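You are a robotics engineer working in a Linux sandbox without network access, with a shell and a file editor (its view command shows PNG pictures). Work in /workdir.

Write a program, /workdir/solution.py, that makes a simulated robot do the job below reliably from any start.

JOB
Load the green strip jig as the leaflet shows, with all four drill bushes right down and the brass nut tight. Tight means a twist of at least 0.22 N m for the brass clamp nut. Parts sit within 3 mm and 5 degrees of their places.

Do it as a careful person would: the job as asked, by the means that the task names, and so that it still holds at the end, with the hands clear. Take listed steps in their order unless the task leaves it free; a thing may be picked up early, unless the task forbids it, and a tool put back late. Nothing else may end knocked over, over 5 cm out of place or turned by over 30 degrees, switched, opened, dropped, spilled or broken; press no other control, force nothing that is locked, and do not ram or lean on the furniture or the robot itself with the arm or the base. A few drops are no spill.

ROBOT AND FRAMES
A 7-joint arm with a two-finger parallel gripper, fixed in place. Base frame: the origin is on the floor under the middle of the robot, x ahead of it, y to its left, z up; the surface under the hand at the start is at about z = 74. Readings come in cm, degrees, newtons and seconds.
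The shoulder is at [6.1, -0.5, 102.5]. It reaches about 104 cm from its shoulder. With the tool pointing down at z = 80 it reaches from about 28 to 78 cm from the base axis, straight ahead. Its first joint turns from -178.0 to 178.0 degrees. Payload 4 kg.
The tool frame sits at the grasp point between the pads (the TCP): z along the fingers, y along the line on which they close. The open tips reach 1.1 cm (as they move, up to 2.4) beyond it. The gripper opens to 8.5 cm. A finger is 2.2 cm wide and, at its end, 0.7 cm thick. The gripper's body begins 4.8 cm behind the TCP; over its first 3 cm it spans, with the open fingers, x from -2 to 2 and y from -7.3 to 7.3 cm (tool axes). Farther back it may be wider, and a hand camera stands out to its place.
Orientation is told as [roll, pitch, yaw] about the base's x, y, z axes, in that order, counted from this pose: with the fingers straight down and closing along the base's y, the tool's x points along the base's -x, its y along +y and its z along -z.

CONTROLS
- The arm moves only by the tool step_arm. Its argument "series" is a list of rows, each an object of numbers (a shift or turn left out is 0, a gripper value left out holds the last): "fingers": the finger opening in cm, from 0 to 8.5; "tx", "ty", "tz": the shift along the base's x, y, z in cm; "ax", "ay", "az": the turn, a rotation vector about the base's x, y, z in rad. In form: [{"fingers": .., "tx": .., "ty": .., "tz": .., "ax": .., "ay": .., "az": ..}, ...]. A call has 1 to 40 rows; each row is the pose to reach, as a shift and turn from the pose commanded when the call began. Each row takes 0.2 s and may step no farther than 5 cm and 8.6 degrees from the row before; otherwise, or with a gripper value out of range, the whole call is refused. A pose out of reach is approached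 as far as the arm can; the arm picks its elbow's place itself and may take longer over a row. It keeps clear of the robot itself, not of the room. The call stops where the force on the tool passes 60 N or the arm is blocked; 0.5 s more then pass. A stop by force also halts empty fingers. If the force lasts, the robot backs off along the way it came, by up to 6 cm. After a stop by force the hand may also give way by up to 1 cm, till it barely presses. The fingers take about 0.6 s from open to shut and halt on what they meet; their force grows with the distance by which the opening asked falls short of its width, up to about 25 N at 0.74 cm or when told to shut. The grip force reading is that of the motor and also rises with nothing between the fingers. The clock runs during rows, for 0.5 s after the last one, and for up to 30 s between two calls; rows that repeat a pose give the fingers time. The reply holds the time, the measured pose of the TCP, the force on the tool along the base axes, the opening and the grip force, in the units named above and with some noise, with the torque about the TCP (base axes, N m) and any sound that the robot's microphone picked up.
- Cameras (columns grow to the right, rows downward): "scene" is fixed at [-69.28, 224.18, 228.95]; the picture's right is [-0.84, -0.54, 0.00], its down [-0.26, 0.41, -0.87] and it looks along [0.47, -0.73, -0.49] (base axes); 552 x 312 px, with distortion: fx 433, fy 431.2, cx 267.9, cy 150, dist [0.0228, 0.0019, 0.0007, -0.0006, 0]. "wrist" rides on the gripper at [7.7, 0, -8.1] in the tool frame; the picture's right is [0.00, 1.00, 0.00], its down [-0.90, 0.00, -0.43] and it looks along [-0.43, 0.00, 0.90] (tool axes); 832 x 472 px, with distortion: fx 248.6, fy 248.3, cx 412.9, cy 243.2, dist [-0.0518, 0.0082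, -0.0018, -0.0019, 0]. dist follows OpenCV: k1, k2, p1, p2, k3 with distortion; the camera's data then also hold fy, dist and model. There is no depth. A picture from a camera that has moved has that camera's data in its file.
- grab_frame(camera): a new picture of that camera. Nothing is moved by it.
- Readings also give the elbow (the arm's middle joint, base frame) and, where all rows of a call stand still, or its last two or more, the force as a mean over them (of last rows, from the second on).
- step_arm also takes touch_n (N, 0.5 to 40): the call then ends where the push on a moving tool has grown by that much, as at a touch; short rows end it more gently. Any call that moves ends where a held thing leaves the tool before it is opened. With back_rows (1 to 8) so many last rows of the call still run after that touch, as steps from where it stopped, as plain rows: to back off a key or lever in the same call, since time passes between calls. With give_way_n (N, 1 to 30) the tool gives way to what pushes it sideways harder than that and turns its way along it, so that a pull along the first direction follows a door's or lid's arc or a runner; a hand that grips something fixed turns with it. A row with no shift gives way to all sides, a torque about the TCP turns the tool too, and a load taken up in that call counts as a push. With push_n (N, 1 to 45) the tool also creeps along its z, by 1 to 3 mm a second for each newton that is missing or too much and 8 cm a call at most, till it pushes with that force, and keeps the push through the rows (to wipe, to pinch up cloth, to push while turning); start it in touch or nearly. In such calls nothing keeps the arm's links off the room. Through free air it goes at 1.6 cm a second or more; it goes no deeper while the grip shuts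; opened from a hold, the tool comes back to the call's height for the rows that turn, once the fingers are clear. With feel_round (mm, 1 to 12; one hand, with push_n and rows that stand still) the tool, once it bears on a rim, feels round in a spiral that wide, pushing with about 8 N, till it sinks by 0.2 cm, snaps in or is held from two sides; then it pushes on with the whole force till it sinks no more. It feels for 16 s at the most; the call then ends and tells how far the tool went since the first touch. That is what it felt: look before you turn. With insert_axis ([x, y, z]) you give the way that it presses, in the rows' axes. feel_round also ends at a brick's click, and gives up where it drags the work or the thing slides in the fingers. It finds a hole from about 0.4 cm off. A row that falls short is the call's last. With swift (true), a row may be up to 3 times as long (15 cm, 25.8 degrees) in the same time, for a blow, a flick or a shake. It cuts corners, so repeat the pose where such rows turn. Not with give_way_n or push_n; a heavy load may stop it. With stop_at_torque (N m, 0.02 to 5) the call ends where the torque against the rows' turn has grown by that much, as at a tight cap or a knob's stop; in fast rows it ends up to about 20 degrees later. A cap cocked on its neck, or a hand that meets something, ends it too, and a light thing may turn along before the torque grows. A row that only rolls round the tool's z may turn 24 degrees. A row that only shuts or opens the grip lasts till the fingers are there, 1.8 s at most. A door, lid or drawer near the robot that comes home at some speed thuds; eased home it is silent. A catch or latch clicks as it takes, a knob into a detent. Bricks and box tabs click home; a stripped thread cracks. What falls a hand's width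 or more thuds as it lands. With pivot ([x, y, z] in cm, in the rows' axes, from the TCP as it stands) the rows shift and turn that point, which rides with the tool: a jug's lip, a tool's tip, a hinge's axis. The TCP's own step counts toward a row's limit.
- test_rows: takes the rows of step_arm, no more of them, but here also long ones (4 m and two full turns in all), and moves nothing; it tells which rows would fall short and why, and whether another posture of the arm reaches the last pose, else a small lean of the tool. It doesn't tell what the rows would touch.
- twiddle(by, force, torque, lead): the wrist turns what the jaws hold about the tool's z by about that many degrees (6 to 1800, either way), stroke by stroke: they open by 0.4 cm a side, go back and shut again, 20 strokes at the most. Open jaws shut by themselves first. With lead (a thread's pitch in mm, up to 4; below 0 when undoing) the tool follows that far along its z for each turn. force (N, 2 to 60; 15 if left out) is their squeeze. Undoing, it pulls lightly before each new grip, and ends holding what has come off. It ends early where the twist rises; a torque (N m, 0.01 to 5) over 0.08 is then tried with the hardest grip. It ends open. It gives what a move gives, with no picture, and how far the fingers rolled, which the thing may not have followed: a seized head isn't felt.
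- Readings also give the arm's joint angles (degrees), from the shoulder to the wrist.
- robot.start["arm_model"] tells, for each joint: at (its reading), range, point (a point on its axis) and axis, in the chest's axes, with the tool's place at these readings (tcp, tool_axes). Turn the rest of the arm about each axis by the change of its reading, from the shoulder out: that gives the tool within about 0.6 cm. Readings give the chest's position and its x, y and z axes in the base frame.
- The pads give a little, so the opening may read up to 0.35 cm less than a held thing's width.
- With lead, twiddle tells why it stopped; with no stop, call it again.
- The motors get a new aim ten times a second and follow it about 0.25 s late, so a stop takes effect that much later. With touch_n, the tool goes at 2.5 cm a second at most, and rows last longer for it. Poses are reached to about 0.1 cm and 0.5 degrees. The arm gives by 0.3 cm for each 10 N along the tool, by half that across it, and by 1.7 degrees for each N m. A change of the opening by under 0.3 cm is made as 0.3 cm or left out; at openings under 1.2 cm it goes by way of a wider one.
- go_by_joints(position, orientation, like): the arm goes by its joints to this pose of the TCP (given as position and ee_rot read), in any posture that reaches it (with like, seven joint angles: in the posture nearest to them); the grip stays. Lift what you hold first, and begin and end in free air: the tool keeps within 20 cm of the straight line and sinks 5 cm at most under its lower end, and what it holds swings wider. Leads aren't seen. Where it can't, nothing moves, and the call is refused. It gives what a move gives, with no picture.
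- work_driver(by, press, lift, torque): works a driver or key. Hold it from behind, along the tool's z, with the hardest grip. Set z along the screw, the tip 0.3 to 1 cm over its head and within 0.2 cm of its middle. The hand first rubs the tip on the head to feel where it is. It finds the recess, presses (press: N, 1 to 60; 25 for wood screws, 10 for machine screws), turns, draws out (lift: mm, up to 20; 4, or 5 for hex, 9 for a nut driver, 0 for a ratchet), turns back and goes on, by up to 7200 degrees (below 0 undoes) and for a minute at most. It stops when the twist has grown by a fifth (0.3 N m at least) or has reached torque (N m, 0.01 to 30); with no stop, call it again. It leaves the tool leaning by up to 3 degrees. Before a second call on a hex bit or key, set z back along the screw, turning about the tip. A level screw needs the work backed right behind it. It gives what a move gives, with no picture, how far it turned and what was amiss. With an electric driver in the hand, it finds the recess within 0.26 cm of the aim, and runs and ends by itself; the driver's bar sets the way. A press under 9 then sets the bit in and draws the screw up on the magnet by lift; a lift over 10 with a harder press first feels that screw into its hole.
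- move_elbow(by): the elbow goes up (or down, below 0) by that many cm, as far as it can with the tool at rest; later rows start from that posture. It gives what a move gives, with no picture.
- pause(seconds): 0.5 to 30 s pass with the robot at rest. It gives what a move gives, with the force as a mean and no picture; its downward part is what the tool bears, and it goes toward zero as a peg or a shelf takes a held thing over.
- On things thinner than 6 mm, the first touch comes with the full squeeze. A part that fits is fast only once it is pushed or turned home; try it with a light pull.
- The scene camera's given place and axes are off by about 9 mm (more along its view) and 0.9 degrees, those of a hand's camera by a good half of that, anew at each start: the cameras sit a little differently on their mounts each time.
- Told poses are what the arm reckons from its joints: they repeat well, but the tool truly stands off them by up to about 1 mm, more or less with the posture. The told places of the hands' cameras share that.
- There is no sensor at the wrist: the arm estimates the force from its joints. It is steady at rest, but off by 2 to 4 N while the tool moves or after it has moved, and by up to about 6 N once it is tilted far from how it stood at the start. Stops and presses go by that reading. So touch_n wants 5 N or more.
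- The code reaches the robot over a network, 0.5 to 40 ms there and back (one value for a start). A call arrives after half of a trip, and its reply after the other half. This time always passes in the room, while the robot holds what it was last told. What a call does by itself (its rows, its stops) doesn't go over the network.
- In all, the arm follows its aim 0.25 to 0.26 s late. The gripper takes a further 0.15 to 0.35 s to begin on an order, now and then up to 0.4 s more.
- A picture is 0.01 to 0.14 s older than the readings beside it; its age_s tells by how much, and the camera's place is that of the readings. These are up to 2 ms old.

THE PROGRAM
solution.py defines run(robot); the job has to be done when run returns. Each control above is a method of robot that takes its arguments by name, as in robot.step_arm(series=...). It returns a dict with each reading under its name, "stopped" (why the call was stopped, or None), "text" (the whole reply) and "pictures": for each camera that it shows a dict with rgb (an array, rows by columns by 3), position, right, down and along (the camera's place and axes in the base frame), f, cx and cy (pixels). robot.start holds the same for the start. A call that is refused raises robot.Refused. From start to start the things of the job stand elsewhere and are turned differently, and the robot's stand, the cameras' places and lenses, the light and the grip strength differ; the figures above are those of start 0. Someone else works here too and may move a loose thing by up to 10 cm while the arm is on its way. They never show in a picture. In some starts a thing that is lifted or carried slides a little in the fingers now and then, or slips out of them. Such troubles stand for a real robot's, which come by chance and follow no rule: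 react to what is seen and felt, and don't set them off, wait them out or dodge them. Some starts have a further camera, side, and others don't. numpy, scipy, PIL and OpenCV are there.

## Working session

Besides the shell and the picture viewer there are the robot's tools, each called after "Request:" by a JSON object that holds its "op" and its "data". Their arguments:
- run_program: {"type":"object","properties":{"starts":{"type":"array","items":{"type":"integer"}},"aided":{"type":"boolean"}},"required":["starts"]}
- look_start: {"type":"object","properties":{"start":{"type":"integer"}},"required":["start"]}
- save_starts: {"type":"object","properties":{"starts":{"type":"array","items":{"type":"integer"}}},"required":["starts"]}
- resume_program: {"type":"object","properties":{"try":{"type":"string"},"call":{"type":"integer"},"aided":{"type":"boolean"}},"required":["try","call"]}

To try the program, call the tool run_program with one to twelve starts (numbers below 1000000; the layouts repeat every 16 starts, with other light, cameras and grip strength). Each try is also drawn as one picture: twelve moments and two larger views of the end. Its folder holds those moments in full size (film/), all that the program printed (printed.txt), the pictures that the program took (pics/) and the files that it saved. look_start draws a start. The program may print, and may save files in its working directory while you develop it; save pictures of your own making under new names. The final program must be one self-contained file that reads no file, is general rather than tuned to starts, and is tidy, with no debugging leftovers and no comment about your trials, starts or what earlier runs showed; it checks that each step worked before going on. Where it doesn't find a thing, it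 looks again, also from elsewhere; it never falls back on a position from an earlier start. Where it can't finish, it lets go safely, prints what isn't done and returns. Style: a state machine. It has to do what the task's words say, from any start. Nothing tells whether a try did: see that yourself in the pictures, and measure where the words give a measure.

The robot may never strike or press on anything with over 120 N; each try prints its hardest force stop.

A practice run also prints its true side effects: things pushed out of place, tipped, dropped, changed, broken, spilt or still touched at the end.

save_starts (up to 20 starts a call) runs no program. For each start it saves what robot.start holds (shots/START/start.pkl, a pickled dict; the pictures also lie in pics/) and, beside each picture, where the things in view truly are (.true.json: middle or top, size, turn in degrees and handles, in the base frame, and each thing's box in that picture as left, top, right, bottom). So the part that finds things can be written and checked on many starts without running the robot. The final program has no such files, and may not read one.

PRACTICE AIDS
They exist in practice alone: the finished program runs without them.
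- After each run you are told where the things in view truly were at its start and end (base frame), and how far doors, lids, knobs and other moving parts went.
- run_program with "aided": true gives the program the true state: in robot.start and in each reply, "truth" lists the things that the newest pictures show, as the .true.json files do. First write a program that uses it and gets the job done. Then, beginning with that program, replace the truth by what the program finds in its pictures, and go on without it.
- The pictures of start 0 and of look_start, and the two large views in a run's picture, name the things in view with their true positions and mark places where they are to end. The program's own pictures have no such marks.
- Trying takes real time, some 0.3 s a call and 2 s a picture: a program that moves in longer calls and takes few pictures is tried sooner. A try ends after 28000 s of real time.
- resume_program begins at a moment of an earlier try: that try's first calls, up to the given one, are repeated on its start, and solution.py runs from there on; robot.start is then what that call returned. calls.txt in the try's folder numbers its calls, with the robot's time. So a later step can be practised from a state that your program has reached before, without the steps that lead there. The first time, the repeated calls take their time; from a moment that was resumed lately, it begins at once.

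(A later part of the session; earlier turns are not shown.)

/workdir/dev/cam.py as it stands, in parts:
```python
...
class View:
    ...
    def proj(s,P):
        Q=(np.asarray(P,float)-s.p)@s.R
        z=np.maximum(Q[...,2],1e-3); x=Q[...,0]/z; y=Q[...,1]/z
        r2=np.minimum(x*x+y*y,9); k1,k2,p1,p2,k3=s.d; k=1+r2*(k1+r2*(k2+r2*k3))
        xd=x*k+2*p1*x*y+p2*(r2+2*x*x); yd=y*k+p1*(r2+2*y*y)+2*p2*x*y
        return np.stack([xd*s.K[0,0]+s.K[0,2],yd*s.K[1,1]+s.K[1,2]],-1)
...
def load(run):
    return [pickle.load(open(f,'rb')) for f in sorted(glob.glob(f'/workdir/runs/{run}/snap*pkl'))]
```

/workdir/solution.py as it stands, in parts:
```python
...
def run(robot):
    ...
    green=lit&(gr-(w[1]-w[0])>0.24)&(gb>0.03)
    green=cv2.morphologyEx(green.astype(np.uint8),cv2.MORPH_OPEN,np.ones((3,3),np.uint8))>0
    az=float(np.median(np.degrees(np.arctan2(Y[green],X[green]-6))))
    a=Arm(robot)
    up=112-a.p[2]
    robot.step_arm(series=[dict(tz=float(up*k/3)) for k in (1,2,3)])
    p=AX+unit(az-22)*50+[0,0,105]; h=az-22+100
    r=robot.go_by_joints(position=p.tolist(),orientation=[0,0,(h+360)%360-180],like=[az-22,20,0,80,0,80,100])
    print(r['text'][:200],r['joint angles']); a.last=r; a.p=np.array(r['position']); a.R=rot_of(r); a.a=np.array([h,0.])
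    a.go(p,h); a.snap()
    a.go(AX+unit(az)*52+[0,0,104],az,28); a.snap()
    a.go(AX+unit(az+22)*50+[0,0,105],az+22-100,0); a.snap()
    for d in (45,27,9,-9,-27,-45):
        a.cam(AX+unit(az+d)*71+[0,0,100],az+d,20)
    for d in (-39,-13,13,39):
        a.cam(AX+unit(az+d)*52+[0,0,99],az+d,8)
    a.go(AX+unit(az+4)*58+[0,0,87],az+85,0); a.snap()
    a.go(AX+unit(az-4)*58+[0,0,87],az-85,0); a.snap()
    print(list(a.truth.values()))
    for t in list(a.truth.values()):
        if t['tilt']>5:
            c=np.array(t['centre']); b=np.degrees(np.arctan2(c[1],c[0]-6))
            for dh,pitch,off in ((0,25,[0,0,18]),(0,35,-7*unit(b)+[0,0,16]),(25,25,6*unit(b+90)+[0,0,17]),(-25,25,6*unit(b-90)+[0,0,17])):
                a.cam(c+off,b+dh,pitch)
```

Request:
{"op": "run_program", "data": {"starts": [4,5,7,8,11,13], "aided": true}}

```text
start 4: the program ran to its end; ended at 47 s after 32 calls; force stops 0; side effects: none; picture: runs/009_start4/film.png
truly, at the start (base frame, cm): steel wear strip middle [45.9, 28.9, 74.6], turned 27.0 degrees; blue bush plate middle [65.6, 30.9, 74.7], turned -152.0 degrees; large drill bush middle [74.2, 1.2, 75.3], turned 75.0 degrees; large drill bush middle [73.7, -6.2, 75.3], turned 34.0 degrees; small drill bush middle [75.2, -23.0, 75.3], turned -31.0 degrees; small drill bush middle [59.3, -25.8, 75.3], turned -177.0 degrees; clamp collar middle [50.5, 7.3, 74.7], turned 82.0 degrees; brass clamp nut middle [41.0, -16.6, 74.9], turned -15.0 degrees; drill bush block middle [66.0, -22.0, 74.9], turned -90.0 degrees
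truly, at the end (base frame, cm): steel wear strip middle [45.9, 28.9, 74.6], turned 27.0 degrees; blue bush plate middle [65.6, 30.9, 74.7], turned -152.0 degrees; large drill bush middle [74.2, 1.2, 75.3], turned 75.0 degrees; large drill bush middle [73.7, -6.2, 75.3], turned 34.0 degrees; small drill bush middle [75.2, -23.0, 75.3], turned -31.0 degrees; small drill bush middle [59.3, -25.8, 75.3], turned -177.0 degrees; clamp collar middle [50.5, 7.3, 74.7], turned 82.0 degrees; brass clamp nut middle [41.0, -16.6, 74.9], turned -15.0 degrees; drill bush block middle [66.0, -22.0, 74.9], turned -90.0 degrees; leaflet middle [91.5, 4.6, 87.3], turned -91.0 degrees
45.32  89.75] [-43.  20.] err [-0.03 -0.02 -0.  ] None [-33.5, 42.6, 17.6, 76.6, -18.1, 43.2, 12.7]
go [ 42.37 -27.35  89.91] [-37.   8.] err [ 0.   -0.    0.02] None [-23.6, 24.4, 18.2, 106.8, -11.3, 42.3, 10.2]
go [50.68 -8.63 89.91] [-11.   8.] err [0.01 0.03 0.02] None [-3.8, 24.1, 9.6, 106.5, -5.6, 41.8, 5.0]
go [49.94 11.82 89.91] [15.  8.] err [0.01 0.02 0.05] None [15.4, 24.2, 0.7, 105.9, -0.4, 42.1, 0.4]
go [40.31 29.89 89.91] [41.  8.] err [-0.06  0.03 -0.01] None [35.0, 24.6, -8.0, 105.8, 5.0, 42.1, -4.6]
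go [63.68  6.12 87.  ] [87.  0.] err [-0.01 -0.01  0.04] None [-2.9, 46.8, -17.8, 70.8, 14.5, 64.5, 71.1]
go [63.97 -1.96 87.  ] [-83.   0.] err [-0.05  0.    0.09] None [10.0, 46.2, 23.6, 72.3, -18.7, 65.1, -68.1]
[{'name': 'steel wear strip', 'centre': [45.9, 28.9, 74.6], 'size': [15.0, 4.0, 1.2], 'yaw': 27.0, 'tilt': 0, 'foot_top_z': [74.0, 75.2]}, {'name': 'blue bush plate', 'centre': [65.6, 30.9, 74.7], 'size': [21.2, 4.0, 1.4], 'yaw': -152.0, 'tilt': 0, 'foot_top_z': [74.0, 75.4]}, {'name': 'large drill bush', 'centre': [74.2, 1.2, 75.3], 'size': [2.4, 2.4, 2.6], 'yaw': 75.0, 'tilt': 0, 'foot_top_z': [74.0, 76.6]}, {'name': 'large drill bush', 'centre': [73.7, -6.2, 75.3], 'size': [2.4, 2.4, 2.6], 'yaw': 34.0, 'tilt': 0, 'foot_top_z': [74.0, 76.6]}, {'name': 'small drill bush', 'centre': [75.2, -23.0, 75.3], 'size': [2.0, 2.0, 2.6], 'yaw': -31.0, 'tilt': 0, 'foot_top_z': [74.0, 76.6]}, {'name': 'small drill bush', 'centre': [59.3, -25.8, 75.3], 'size': [2.0, 2.0, 2.6], 'yaw': -177.0, 'tilt': 0, 'foot_top_z': [74.0, 76.6]}, {'name': 'clamp collar', 'centre': [50.5, 7.3, 74.7], 'size': [2.8, 2.8, 1.4], 'yaw': 82.0, 'tilt': 0, 'foot_top_z': [74.0, 75.4]}, {'name': 'brass clamp nut', 'centre': [41.0, -16.6, 74.9], 'size': [3.4, 3.4, 1.8], 'yaw': -15.0, 'tilt': 0, 'foot_top_z': [74.0, 75.8]}, {'name': 'drill bush block', 'centre': [66.0, -22.0, 74.9], 'size': [15.0, 4.4, 1.9], 'yaw': -90.0, 'tilt': 0, 'foot_top_z': [74.0, 75.9]}, {'name': 'leaflet', 'centre': [91.5, 4.6, 87.3], 'size': [42.0, 19.3, 26.5], 'yaw': -91.0, 'tilt': 0, 'foot_top_z': [74.0, 100.5]}, {'name': 'carton', 'centre': [98.7, 57.5, 76.0], 'size': [11.0, 7.0, 4.0], 'yaw': -95.0, 'tilt': 0, 'foot_top_z': [74.0, 78.0]}, {'name': 'tallow tin', 'centre': [97.6, -43.0, 76.7], 'size': [7.8, 7.8, 5.5], 'yaw':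 -88.0, 'tilt': 0, 'foot_top_z': [74.0, 79.5]}, {'name': 'carton', 'centre': [98.6, -54.8, 76.2], 'size': [9.0, 7.0, 4.5], 'yaw': -96.0, 'tilt': 0, 'foot_top_z': [74.0, 78.5]}]

start 5: the program ran to its end; ended at 61 s after 40 calls; force stops 0; side effects: none; picture: runs/009_start5/film.png
truly, at the start (base frame, cm): steel wear strip middle [53.6, 17.6, 74.6], turned 160.0 degrees; blue bush plate middle [79.8, 29.2, 74.7], turned 60.0 degrees; large drill bush middle [59.7, -5.6, 75.3], turned 73.0 degrees; large drill bush middle [83.6, -8.0, 75.9], turned -113.0 degrees; small drill bush middle [72.0, -13.7, 75.3], turned 153.0 degrees; small drill bush middle [85.2, -17.4, 75.0], turned -113.0 degrees; clamp collar middle [54.6, -6.4, 74.7], turned 84.0 degrees; brass clamp nut middle [54.3, -25.0, 74.9], turned 107.0 degrees
truly, at the end (base frame, cm): steel wear strip middle [53.6, 17.6, 74.6], turned 160.0 degrees; blue bush plate middle [79.8, 29.2, 74.7], turned 60.0 degrees; large drill bush middle [59.7, -5.6, 75.3], turned 73.0 degrees; large drill bush middle [83.6, -8.0, 75.9], turned -113.0 degrees; small drill bush middle [72.0, -13.7, 75.3], turned 153.0 degrees; small drill bush middle [85.2, -17.4, 75.0], turned -113.0 degrees; clamp collar middle [54.6, -6.4, 74.7], turned 84.0 degrees; brass clamp nut middle [54.3, -25.0, 74.9], turned 107.0 degrees; drill bush block middle [82.9, -9.7, 74.9], turned -113.0 degrees; leaflet middle [101.5, -3.0, 87.3], turned -88.0 degrees; tallow tin middle [107.6, -43.0, 76.7], turned -88.0 degrees; carton middle [108.6, -54.8, 76.2], turned -96.0 degrees
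33.2, 42.4, 16.0, 76.9, -16.4, 42.6, 11.6]
go [ 42.87 -26.67  89.91] [-36.   8.] err [-0.05  0.01 -0.01] None [-22.8, 24.3, 17.9, 106.9, -11.0, 42.1, 10.2]
go [50.83 -7.81 89.91] [-10.   8.] err [-0.02  0.09  0.01] None [-2.8, 24.0, 9.3, 106.6, -5.3, 41.7, 4.8]
go [49.71 12.63 89.91] [16.  8.] err [-0.03  0.05  0.05] None [16.5, 24.0, 0.4, 106.3, 0.0, 41.5, 0.0]
go [39.75 30.52 89.91] [42.  8.] err [-0.06  0.03  0.03] None [36.4, 24.4, -8.0, 106.0, 5.7, 41.8, -5.3]
go [63.55  7.19 87.  ] [88.  0.] err [-0.02 -0.03 -0.03] None [-2.4, 46.7, -18.3, 71.5, 14.6, 63.7, 71.1]
go [63.99 -0.89 87.  ] [-82.   0.] err [-0.04 -0.01  0.01] None [11.0, 46.3, 23.4, 72.2, -18.3, 65.1, -68.1]
[{'name': 'steel wear strip', 'centre': [53.6, 17.6, 74.6], 'size': [15.0, 4.0, 1.2], 'yaw': 160.0, 'tilt': 0, 'foot_top_z': [74.0, 75.2]}, {'name': 'blue bush plate', 'centre': [79.8, 29.2, 74.7], 'size': [21.2, 4.0, 1.4], 'yaw': 60.0, 'tilt': 0, 'foot_top_z': [74.0, 75.4]}, {'name': 'large drill bush', 'centre': [59.7, -5.6, 75.3], 'size': [2.4, 2.4, 2.6], 'yaw': 73.0, 'tilt': 0, 'foot_top_z': [74.0, 76.6]}, {'name': 'large drill bush', 'centre': [83.6, -8.0, 75.9], 'size': [2.4, 2.4, 2.6], 'yaw': -113.0, 'tilt': 0, 'foot_top_z': [74.6, 77.2]}, {'name': 'small drill bush', 'centre': [72.0, -13.7, 75.3], 'size': [2.0, 2.0, 2.6], 'yaw': 153.0, 'tilt': 0, 'foot_top_z': [74.0, 76.6]}, {'name': 'small drill bush', 'centre': [85.2, -17.4, 75.0], 'size': [2.0, 2.0, 2.6], 'yaw': -113.0, 'tilt': 90, 'foot_top_z': [73.7, 76.2]}, {'name': 'clamp collar', 'centre': [54.6, -6.4, 74.7], 'size': [2.8, 2.8, 1.4], 'yaw': 84.0, 'tilt': 0, 'foot_top_z': [74.0, 75.4]}, {'name': 'brass clamp nut', 'centre': [54.3, -25.0, 74.9], 'size': [3.4, 3.4, 1.8], 'yaw': 107.0, 'tilt': 0, 'foot_top_z': [74.0, 75.8]}, {'name': 'drill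 bush block', 'centre': [82.9, -9.7, 74.9], 'size': [15.0, 4.4, 1.9], 'yaw': -113.0, 'tilt': 0, 'foot_top_z': [74.0, 75.9]}, {'name': 'leaflet', 'centre': [101.5, -3.0, 87.3], 'size': [42.0, 19.3, 26.5], 'yaw': -88.0, 'tilt': 0, 'foot_top_z': [74.0, 100.5]}]
go [ 81.73 -16.64  82.4 ] [-12.  25.] err [-0.01  0.03  0.02] None [-10.8, 59.0, 3.8, 56.9, -4.4, 39.0, 2.2]
go [ 76.74 -15.54  79.95] [-12.  35.] err [-0.02  0.    0.01] None [-11.2, 52.1, 1.8, 85.0, -4.7, 8.0, 3.8]
go [ 83.02 -12.32  81.4 ] [13. 25.] err [-0.08 -0.01 -0.04] None [-18.5, 63.0, -14.1, 51.6, 2.3, 43.4, 25.7]
go [ 81.09 -21.1   81.4 ] [-37.  25.] err [-0.03  0.03  0.02] None [-6.1, 62.2, 13.9, 52.4, -1.1, 43.3, -26.4]

start 7: the program ran to its end; ended at 50 s after 32 calls; force stops 0; side effects: none; picture: runs/009_start7/film.png
truly, at the start (base frame, cm): steel wear strip middle [49.3, -50.5, 74.6], turned 6.0 degrees; blue bush plate middle [66.3, -60.4, 74.7], turned -172.0 degrees; large drill bush middle [10.1, -66.2, 75.9], turned -179.0 degrees; large drill bush middle [17.0, -74.0, 75.3], turned 22.0 degrees; small drill bush middle [7.4, -60.1, 75.3], turned -122.0 degrees; small drill bush middle [4.3, -54.6, 75.3], turned 19.0 degrees; clamp collar middle [19.7, -54.5, 74.7], turned -146.0 degrees; brass clamp nut middle [4.7, -38.7, 74.9], turned 30.0 degrees; drill bush block middle [4.7, -66.4, 74.9], turned -179.0 degrees
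truly, at the end (base frame, cm): steel wear strip middle [49.3, -50.5, 74.6], turned 6.0 degrees; blue bush plate middle [66.3, -60.4, 74.7], turned -172.0 degrees; large drill bush middle [10.1, -66.2, 75.9], turned -179.0 degrees; large drill bush middle [17.0, -74.0, 75.3], turned 22.0 degrees; small drill bush middle [7.4, -60.1, 75.3], turned -122.0 degrees; small drill bush middle [4.3, -54.6, 75.3], turned 19.0 degrees; clamp collar middle [19.7, -54.5, 74.7], turned -146.0 degrees; brass clamp nut middle [4.7, -38.7, 74.9], turned 30.0 degrees; leaflet middle [48.1, -78.2, 87.3], turned -180.0 degrees; drill bush block middle [4.7, -66.4, 74.9], turned -179.0 degrees
err [ 0.05  0.04 -0.  ] None [-79.0, 42.3, 14.2, 76.6, -14.6, 42.6, 10.5]
go [-10.93 -64.34  89.75] [-105.   20.] err [ 0.    0.04 -0.  ] None [-95.4, 42.6, 17.6, 76.7, -18.5, 43.2, 13.3]
go [ -0.92 -44.97  89.91] [-99.   8.] err [ 0.08  0.02 -0.04] None [-86.2, 24.3, 17.4, 106.9, -11.2, 42.1, 10.9]
go [ 19.5  -43.45  89.91] [-73.   8.] err [ 0.04  0.01 -0.01] None [-65.4, 24.0, 10.1, 106.6, -6.3, 41.7, 6.0]
go [ 37.18 -33.14  89.91] [-47.   8.] err [ 0.05  0.05 -0.02] None [-46.3, 24.0, 0.6, 106.3, -0.1, 41.5, 0.3]
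go [ 48.55 -16.12  89.91] [-21.   8.] err [0.08 0.05 0.01] None [-26.1, 24.5, -7.1, 105.8, 4.5, 41.9, -3.8]
go [ 38.65 -47.94  87.  ] [25.  0.] err [ 0.06 -0.02 -0.04] None [-65.1, 47.1, -18.5, 70.7, 15.0, 64.6, 71.3]
go [ 31.66 -52.02  87.  ] [-145.    0.] err [ 0.03  0.01 -0.01] None [-51.9, 46.3, 23.4, 72.3, -18.4, 64.9, -67.9]
[{'name': 'steel wear strip', 'centre': [49.3, -50.5, 74.6], 'size': [15.0, 4.0, 1.2], 'yaw': 6.0, 'tilt': 0, 'foot_top_z': [74.0, 75.2]}, {'name': 'blue bush plate', 'centre': [66.3, -60.4, 74.7], 'size': [21.2, 4.0, 1.4], 'yaw': -172.0, 'tilt': 0, 'foot_top_z': [74.0, 75.4]}, {'name': 'large drill bush', 'centre': [10.1, -66.2, 75.9], 'size': [2.4, 2.4, 2.6], 'yaw': -179.0, 'tilt': 0, 'foot_top_z': [74.6, 77.2]}, {'name': 'large drill bush', 'centre': [17.0, -74.0, 75.3], 'size': [2.4, 2.4, 2.6], 'yaw': 22.0, 'tilt': 0, 'foot_top_z': [74.0, 76.6]}, {'name': 'small drill bush', 'centre': [7.4, -60.1, 75.3], 'size': [2.0, 2.0, 2.6], 'yaw': -122.0, 'tilt': 0, 'foot_top_z': [74.0, 76.6]}, {'name': 'small drill bush', 'centre': [4.3, -54.6, 75.3], 'size': [2.0, 2.0, 2.6], 'yaw': 19.0, 'tilt': 0, 'foot_top_z': [74.0, 76.6]}, {'name': 'clamp collar', 'centre': [19.7, -54.5, 74.7], 'size': [2.8, 2.8, 1.4], 'yaw': -146.0, 'tilt': 0, 'foot_top_z': [74.0, 75.4]}, {'name': 'brass clamp nut', 'centre': [4.7, -38.7, 74.9], 'size': [3.4, 3.4, 1.8], 'yaw': 30.0, 'tilt': 0, 'foot_top_z': [74.0, 75.8]}, {'name': 'drill bush block', 'centre': [4.7, -66.4, 74.9], 'size': [15.0, 4.4, 1.9], 'yaw': -179.0, 'tilt': 0, 'foot_top_z': [74.0, 75.9]}, {'name': 'leaflet', 'centre': [48.1, -78.2, 87.3], 'size': [42.0, 19.3, 26.5], 'yaw': -180.0, 'tilt': 0, 'foot_top_z': [74.0, 100.5]}, {'name': 'tallow tin', 'centre': [-13.0, -97.6, 76.7], 'size': [7.8, 7.8, 5.5], 'yaw': -178.0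, 'tilt': 0, 'foot_top_z': [74.0, 79.5]}, {'name': 'carton', 'centre': [-24.7, -98.7, 76.2], 'size': [9.0, 7.0, 4.5], 'yaw': 174.0, 'tilt': 0, 'foot_top_z': [74.0, 78.5]}]

start 8: the program ran to its end; ended at 52 s after 40 calls; force stops 0; side effects: none; picture: runs/009_start8/film.png
truly, at the start (base frame, cm): steel wear strip middle [45.7, 41.8, 74.6], turned 160.0 degrees; blue bush plate middle [71.1, 31.5, 74.7], turned -109.0 degrees; large drill bush middle [68.7, 6.0, 75.3], turned 102.0 degrees; large drill bush middle [67.2, -8.2, 75.9], turned -93.0 degrees; small drill bush middle [63.3, -3.4, 74.9], turned 91.0 degrees; small drill bush middle [78.6, -11.3, 75.3], turned -99.0 degrees; clamp collar middle [57.8, -7.3, 74.7], turned 70.0 degrees; brass clamp nut middle [49.2, -10.0, 74.9], turned 116.0 degrees; drill bush block middle [67.1, -10.0, 74.9], turned -93.0 degrees
truly, at the end (base frame, cm): steel wear strip middle [45.7, 41.8, 74.6], turned 160.0 degrees; blue bush plate middle [71.1, 31.5, 74.7], turned -109.0 degrees; large drill bush middle [68.7, 6.0, 75.3], turned 102.0 degrees; large drill bush middle [67.2, -8.2, 75.9], turned -93.0 degrees; small drill bush middle [63.3, -3.4, 74.9], turned 91.0 degrees; small drill bush middle [78.6, -11.3, 75.3], turned -99.0 degrees; clamp collar middle [57.8, -7.3, 74.7], turned 70.0 degrees; brass clamp nut middle [49.2, -10.0, 74.9], turned 116.0 degrees; drill bush block middle [67.1, -10.0, 74.9], turned -93.0 degrees; leaflet middle [92.0, 11.0, 87.3], turned -91.0 degrees
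15.7, 24.3, 16.6, 106.8, -10.7, 42.1, 10.3]
go [51.48 -1.29 89.91] [-2.  8.] err [-0.01  0.07 -0.01] None [4.2, 24.0, 7.9, 106.5, -5.0, 41.8, 4.7]
go [47.44 18.78 89.91] [24.  8.] err [-0.03  0.04 -0.07] None [25.0, 24.2, 1.0, 106.2, -0.8, 41.7, 0.8]
go [35.02 35.05 89.91] [50.  8.] err [ 0.02  0.02 -0.02] None [44.7, 24.6, -7.6, 105.9, 5.0, 41.8, -4.6]
go [61.92 15.38 87.  ] [96.  0.] err [-0.   -0.04  0.  ] None [6.3, 46.8, -17.8, 71.0, 14.5, 64.3, 71.3]
go [63.52  7.45 87.  ] [-74.   0.] err [ 0.01 -0.01 -0.02] None [19.1, 46.3, 23.3, 72.2, -18.5, 65.0, -68.1]
[{'name': 'steel wear strip', 'centre': [45.7, 41.8, 74.6], 'size': [15.0, 4.0, 1.2], 'yaw': 160.0, 'tilt': 0, 'foot_top_z': [74.0, 75.2]}, {'name': 'blue bush plate', 'centre': [71.1, 31.5, 74.7], 'size': [21.2, 4.0, 1.4], 'yaw': -109.0, 'tilt': 0, 'foot_top_z': [74.0, 75.4]}, {'name': 'large drill bush', 'centre': [68.7, 6.0, 75.3], 'size': [2.4, 2.4, 2.6], 'yaw': 102.0, 'tilt': 0, 'foot_top_z': [74.0, 76.6]}, {'name': 'large drill bush', 'centre': [67.2, -8.2, 75.9], 'size': [2.4, 2.4, 2.6], 'yaw': -93.0, 'tilt': 0, 'foot_top_z': [74.6, 77.2]}, {'name': 'small drill bush', 'centre': [63.3, -3.4, 74.9], 'size': [2.0, 2.0, 2.6], 'yaw': 91.0, 'tilt': 72, 'foot_top_z': [73.3, 76.5]}, {'name': 'small drill bush', 'centre': [78.6, -11.3, 75.3], 'size': [2.0, 2.0, 2.6], 'yaw': -99.0, 'tilt': 0, 'foot_top_z': [74.0, 76.6]}, {'name': 'clamp collar', 'centre': [57.8, -7.3, 74.7], 'size': [2.8, 2.8, 1.4], 'yaw': 70.0, 'tilt': 0, 'foot_top_z': [74.0, 75.4]}, {'name': 'brass clamp nut', 'centre': [49.2, -10.0, 74.9], 'size': [3.4, 3.4, 1.8], 'yaw': 116.0, 'tilt': 0, 'foot_top_z': [74.0, 75.8]}, {'name': 'drill bush block', 'centre': [67.1, -10.0, 74.9], 'size': [15.0, 4.4, 1.9], 'yaw': -93.0, 'tilt': 0, 'foot_top_z': [74.0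, 75.9]}, {'name': 'leaflet', 'centre': [92.0, 11.0, 87.3], 'size': [42.0, 19.3, 26.5], 'yaw': -91.0, 'tilt': 0, 'foot_top_z': [74.0, 100.5]}, {'name': 'tallow tin', 'centre': [97.6, -33.1, 76.7], 'size': [7.8, 7.8, 5.5], 'yaw': -88.0, 'tilt': 0, 'foot_top_z': [74.0, 79.5]}]
go [59.75 -3.19 82.3 ] [-3. 25.] err [ 0.06 -0.02 -0.01] None [-4.8, 35.0, -1.5, 113.0, 4.9, 7.0, -4.5]
go [54.65 -2.89 79.85] [-3. 35.] err [-0.01 -0.04 -0.05] None [-2.0, 37.0, 2.6, 132.7, 4.5, -24.8, -4.5]
go [60.35  1.28 81.3 ] [22. 25.] err [ 0.08  0.01 -0.02] None [-21.7, 40.5, -24.5, 109.6, 24.5, 10.8, 4.2]
go [59.82 -7.7  81.3 ] [-28.  25.] err [-0.01  0.03 -0.03] None [9.2, 37.9, 16.5, 110.8, 4.4, 9.8, -30.6]

start 11: the program ran to its end; ended at 52 s after 40 calls; force stops 0; side effects: none; picture: runs/009_start11/film.png
truly, at the start (base frame, cm): steel wear strip middle [56.4, 52.6, 74.6], turned -70.0 degrees; blue bush plate middle [49.6, 27.8, 74.7], turned 100.0 degrees; large drill bush middle [58.9, 3.4, 75.3], turned -143.0 degrees; large drill bush middle [70.0, -5.9, 75.3], turned 99.0 degrees; small drill bush middle [76.3, -3.9, 74.9], turned -67.0 degrees; small drill bush middle [60.7, -2.4, 75.3], turned 135.0 degrees; clamp collar middle [47.6, 12.1, 74.7], turned -85.0 degrees; brass clamp nut middle [43.5, -8.0, 74.9], turned -40.0 degrees
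truly, at the end (base frame, cm): steel wear strip middle [56.4, 52.6, 74.6], turned -70.0 degrees; blue bush plate middle [49.6, 27.8, 74.7], turned 100.0 degrees; large drill bush middle [58.9, 3.4, 75.3], turned -143.0 degrees; large drill bush middle [70.0, -5.9, 75.3], turned 99.0 degrees; small drill bush middle [76.3, -3.9, 74.9], turned -67.0 degrees; small drill bush middle [60.7, -2.4, 75.3], turned 135.0 degrees; clamp collar middle [47.6, 12.1, 74.7], turned -85.0 degrees; brass clamp nut middle [43.5, -8.0, 74.9], turned -40.0 degrees; drill bush block middle [79.7, -1.0, 74.9], turned -64.0 degrees; tallow tin middle [102.6, -28.1, 76.7], turned -88.0 degrees; leaflet middle [85.7, 32.8, 87.3], turned -75.0 degrees; carton middle [103.6, -39.8, 76.2], turned -96.0 degrees
5.9, 41.7, 5.3]
go [44.35 24.48 89.91] [33.  8.] err [-0.    0.04 -0.01] None [34.5, 24.1, 2.7, 106.3, -1.3, 41.6, 1.0]
go [29.74 38.82 89.91] [59.  8.] err [ 0.03 -0.08  0.  ] None [53.6, 24.4, -6.4, 106.0, 4.1, 41.8, -3.7]
go [59.17 23.17 87.  ] [105.   0.] err [ 0.05 -0.05 -0.01] None [14.8, 46.8, -17.0, 70.7, 13.5, 64.4, 71.6]
go [61.88 15.55 87.  ] [-65.   0.] err [ 0.09 -0.05 -0.04] None [27.4, 46.6, 23.9, 71.9, -19.0, 65.4, -67.9]
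[{'name': 'steel wear strip', 'centre': [56.4, 52.6, 74.6], 'size': [15.0, 4.0, 1.2], 'yaw': -70.0, 'tilt': 0, 'foot_top_z': [74.0, 75.2]}, {'name': 'blue bush plate', 'centre': [49.6, 27.8, 74.7], 'size': [21.2, 4.0, 1.4], 'yaw': 100.0, 'tilt': 0, 'foot_top_z': [74.0, 75.4]}, {'name': 'large drill bush', 'centre': [58.9, 3.4, 75.3], 'size': [2.4, 2.4, 2.6], 'yaw': -143.0, 'tilt': 0, 'foot_top_z': [74.0, 76.6]}, {'name': 'large drill bush', 'centre': [70.0, -5.9, 75.3], 'size': [2.4, 2.4, 2.6], 'yaw': 99.0, 'tilt': 0, 'foot_top_z': [74.0, 76.6]}, {'name': 'small drill bush', 'centre': [76.3, -3.9, 74.9], 'size': [2.0, 2.0, 2.6], 'yaw': -67.0, 'tilt': 72, 'foot_top_z': [73.3, 76.5]}, {'name': 'small drill bush', 'centre': [60.7, -2.4, 75.3], 'size': [2.0, 2.0, 2.6], 'yaw': 135.0, 'tilt': 0, 'foot_top_z': [74.0, 76.6]}, {'name': 'clamp collar', 'centre': [47.6, 12.1, 74.7], 'size': [2.8, 2.8, 1.4], 'yaw': -85.0, 'tilt': 0, 'foot_top_z': [74.0, 75.4]}, {'name': 'brass clamp nut', 'centre': [43.5, -8.0, 74.9], 'size': [3.4, 3.4, 1.8], 'yaw': -40.0, 'tilt': 0, 'foot_top_z': [74.0, 75.8]}, {'name': 'drill bush block', 'centre': [79.7, -1.0, 74.9], 'size': [15.0, 4.4, 1.9], 'yaw': -64.0, 'tilt': 0, 'foot_top_z': [74.0, 75.9]}, {'name': 'leaflet', 'centre': [85.7, 32.8, 87.3], 'size': [42.0, 19.3, 26.5], 'yaw': -75.0, 'tilt': 0, 'foot_top_z': [74.0, 100.5]}, {'name': 'tallow tin', 'centre': [102.6, -28.1, 76.7], 'size': [7.8, 7.8, 5.5], 'yaw': -88.0, 'tilt': 0, 'foot_top_z': [74.0, 79.5]}, {'name': 'carton', 'centre': [103.6, -39.8, 76.2], 'size': [9.0, 7.0, 4.5], 'yaw': -96.0, 'tilt': 0, 'foot_top_z': [74.0, 78.5]}]
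go [72.75 -3.7  82.3 ] [-3. 25.] err [ 0.03 -0.06 -0.05] None [-2.5, 46.5, 1.4, 85.7, -2.6, 22.8, 2.3]
go [67.65 -3.42 79.85] [-3. 35.] err [ 0.02  0.   -0.04] None [-3.6, 43.8, -0.5, 108.0, -2.7, -6.9, 2.9]
go [73.33  0.77 81.3 ] [22. 25.] err [-0.02 -0.02 -0.02] None [-15.4, 51.0, -19.8, 82.1, 8.9, 26.1, 20.1]
go [72.83 -8.21 81.3 ] [-28.  25.] err [ 0.03 -0.02  0.01] None [6.3, 49.3, 15.3, 82.9, -1.7, 25.9, -25.8]

start 13: the program ran to its end; ended at 44 s after 32 calls; force stops 0; side effects: none; picture: runs/009_start13/film.png
truly, at the start (base frame, cm): steel wear strip middle [39.1, 37.7, 74.6], turned 101.0 degrees; blue bush plate middle [62.4, 64.9, 74.7], turned -153.0 degrees; large drill bush middle [71.9, 20.0, 75.3], turned -16.0 degrees; large drill bush middle [65.2, 9.3, 75.3], turned -51.0 degrees; small drill bush middle [56.7, 7.6, 75.9], turned -93.0 degrees; small drill bush middle [74.8, -1.6, 75.3], turned -177.0 degrees; clamp collar middle [39.0, 23.9, 74.7], turned -99.0 degrees; brass clamp nut middle [58.8, -6.6, 74.9], turned -21.0 degrees
truly, at the end (base frame, cm): steel wear strip middle [39.1, 37.7, 74.6], turned 101.0 degrees; blue bush plate middle [62.4, 64.9, 74.7], turned -153.0 degrees; large drill bush middle [71.9, 20.0, 75.3], turned -16.0 degrees; large drill bush middle [65.2, 9.3, 75.3], turned -51.0 degrees; small drill bush middle [56.7, 7.6, 75.9], turned -93.0 degrees; small drill bush middle [74.8, -1.6, 75.3], turned -177.0 degrees; clamp collar middle [39.0, 23.9, 74.7], turned -99.0 degrees; brass clamp nut middle [58.8, -6.6, 74.9], turned -21.0 degrees; drill bush block middle [56.8, 9.6, 74.9], turned -93.0 degrees; leaflet middle [86.1, 22.7, 87.3], turned -89.0 degrees
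42.5, 4.1]
go [72.51 -1.87 89.75] [-2. 20.] err [-0.03  0.02 -0.01] None [2.7, 42.3, 8.2, 75.9, -8.6, 42.7, 6.3]
go [ 68.68 -22.33  89.75] [-20.  20.] err [ 0.    0.05 -0.01] None [-12.9, 42.4, 12.7, 76.1, -13.4, 43.0, 9.5]
go [ 50.23 -10.7   89.91] [-14.   8.] err [-0.07  0.06 -0.03] None [-4.6, 24.2, 12.3, 106.4, -7.8, 42.3, 7.4]
go [50.44  9.77 89.91] [12.  8.] err [-0.06  0.07 -0.01] None [14.9, 24.2, 3.5, 105.9, -2.2, 42.3, 2.1]
go [41.66 28.26 89.91] [38.  8.] err [-0.01  0.08 -0.06] None [34.1, 24.5, -5.5, 105.9, 3.1, 41.8, -2.5]
go [25.67 41.03 89.91] [64.  8.] err [-0.05 -0.01 -0.06] None [55.1, 25.1, -12.3, 105.6, 7.6, 42.4, -6.9]
go [56.53 28.47 87.  ] [110.   0.] err [-0.02  0.   -0.1 ] None [18.3, 47.6, -22.2, 70.9, 18.1, 64.8, 68.7]
go [60.   21.16 87.  ] [-60.   0.] err [-0.    0.   -0.09] None [30.8, 45.8, 18.9, 72.4, -15.3, 64.0, -70.1]
[{'name': 'steel wear strip', 'centre': [39.1, 37.7, 74.6], 'size': [15.0, 4.0, 1.2], 'yaw': 101.0, 'tilt': 0, 'foot_top_z': [74.0, 75.2]}, {'name': 'blue bush plate', 'centre': [62.4, 64.9, 74.7], 'size': [21.2, 4.0, 1.4], 'yaw': -153.0, 'tilt': 0, 'foot_top_z': [74.0, 75.4]}, {'name': 'large drill bush', 'centre': [71.9, 20.0, 75.3], 'size': [2.4, 2.4, 2.6], 'yaw': -16.0, 'tilt': 0, 'foot_top_z': [74.0, 76.6]}, {'name': 'large drill bush', 'centre': [65.2, 9.3, 75.3], 'size': [2.4, 2.4, 2.6], 'yaw': -51.0, 'tilt': 0, 'foot_top_z': [74.0, 76.6]}, {'name': 'small drill bush', 'centre': [56.7, 7.6, 75.9], 'size': [2.0, 2.0, 2.6], 'yaw': -93.0, 'tilt': 0, 'foot_top_z': [74.6, 77.2]}, {'name': 'small drill bush', 'centre': [74.8, -1.6, 75.3], 'size': [2.0, 2.0, 2.6], 'yaw': -177.0, 'tilt': 0, 'foot_top_z': [74.0, 76.6]}, {'name': 'clamp collar', 'centre': [39.0, 23.9, 74.7], 'size': [2.8, 2.8, 1.4], 'yaw': -99.0, 'tilt': 0,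 'foot_top_z': [74.0, 75.4]}, {'name': 'brass clamp nut', 'centre': [58.8, -6.6, 74.9], 'size': [3.4, 3.4, 1.8], 'yaw': -21.0, 'tilt': 0, 'foot_top_z': [74.0, 75.8]}, {'name': 'drill bush block', 'centre': [56.8, 9.6, 74.9], 'size': [15.0, 4.4, 1.9], 'yaw': -93.0, 'tilt': 0, 'foot_top_z': [74.0, 75.9]}, {'name': 'leaflet', 'centre': [86.1, 22.7, 87.3], 'size': [42.0, 19.3, 26.5], 'yaw': -89.0, 'tilt': 0, 'foot_top_z': [74.0, 100.5]}, {'name': 'tallow tin', 'centre': [97.6, -13.1, 76.7], 'size': [7.8, 7.8, 5.5], 'yaw': -88.0, 'tilt': 0, 'foot_top_z': [74.0, 79.5]}, {'name': 'carton', 'centre': [98.6, -24.8, 76.2], 'size': [9.0, 7.0, 4.5], 'yaw': -96.0, 'tilt': 0, 'foot_top_z': [74.0, 78.5]}]
```

```bash
cd /workdir && sed -i "s/^        print('go'.*$//; s/^    print(list(a.truth.values()))//; s/print(r\['text'\]\[:200\],r\['joint angles'\]); //" solution.py && python3 - <<'E'
import sys; sys.path.insert(0,'/workdir/dev')
from cam import *
rows=[]
for s in (5,8,11):
    D=load(f'009_start{s}'); t=[t for d in D for t in d['truth'] if t['tilt']>5][0]
    ims=[]
    best=sorted(range(3,13),key=lambda k:np.linalg.norm(D[k]['pic']['position'][:2]-t['centre'][:2]))[:2]
    for k in best+[15,16,17,18]:
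        v=View(D[k]['pic']); u=v.proj(t['centre']); sc=np.linalg.norm(v.p-t['centre']); w=int(248*8/sc)
        c=cv2.getRectSubPix(v.rgb,(w,w),tuple(u)); ims.append(cv2.resize(c[:,:,::-1],(270,270),interpolation=cv2.INTER_CUBIC))
    rows.append(np.hstack(ims))
cv2.imwrite('dev/v.png',np.vstack(rows))
E
```

```text
(no output)
```

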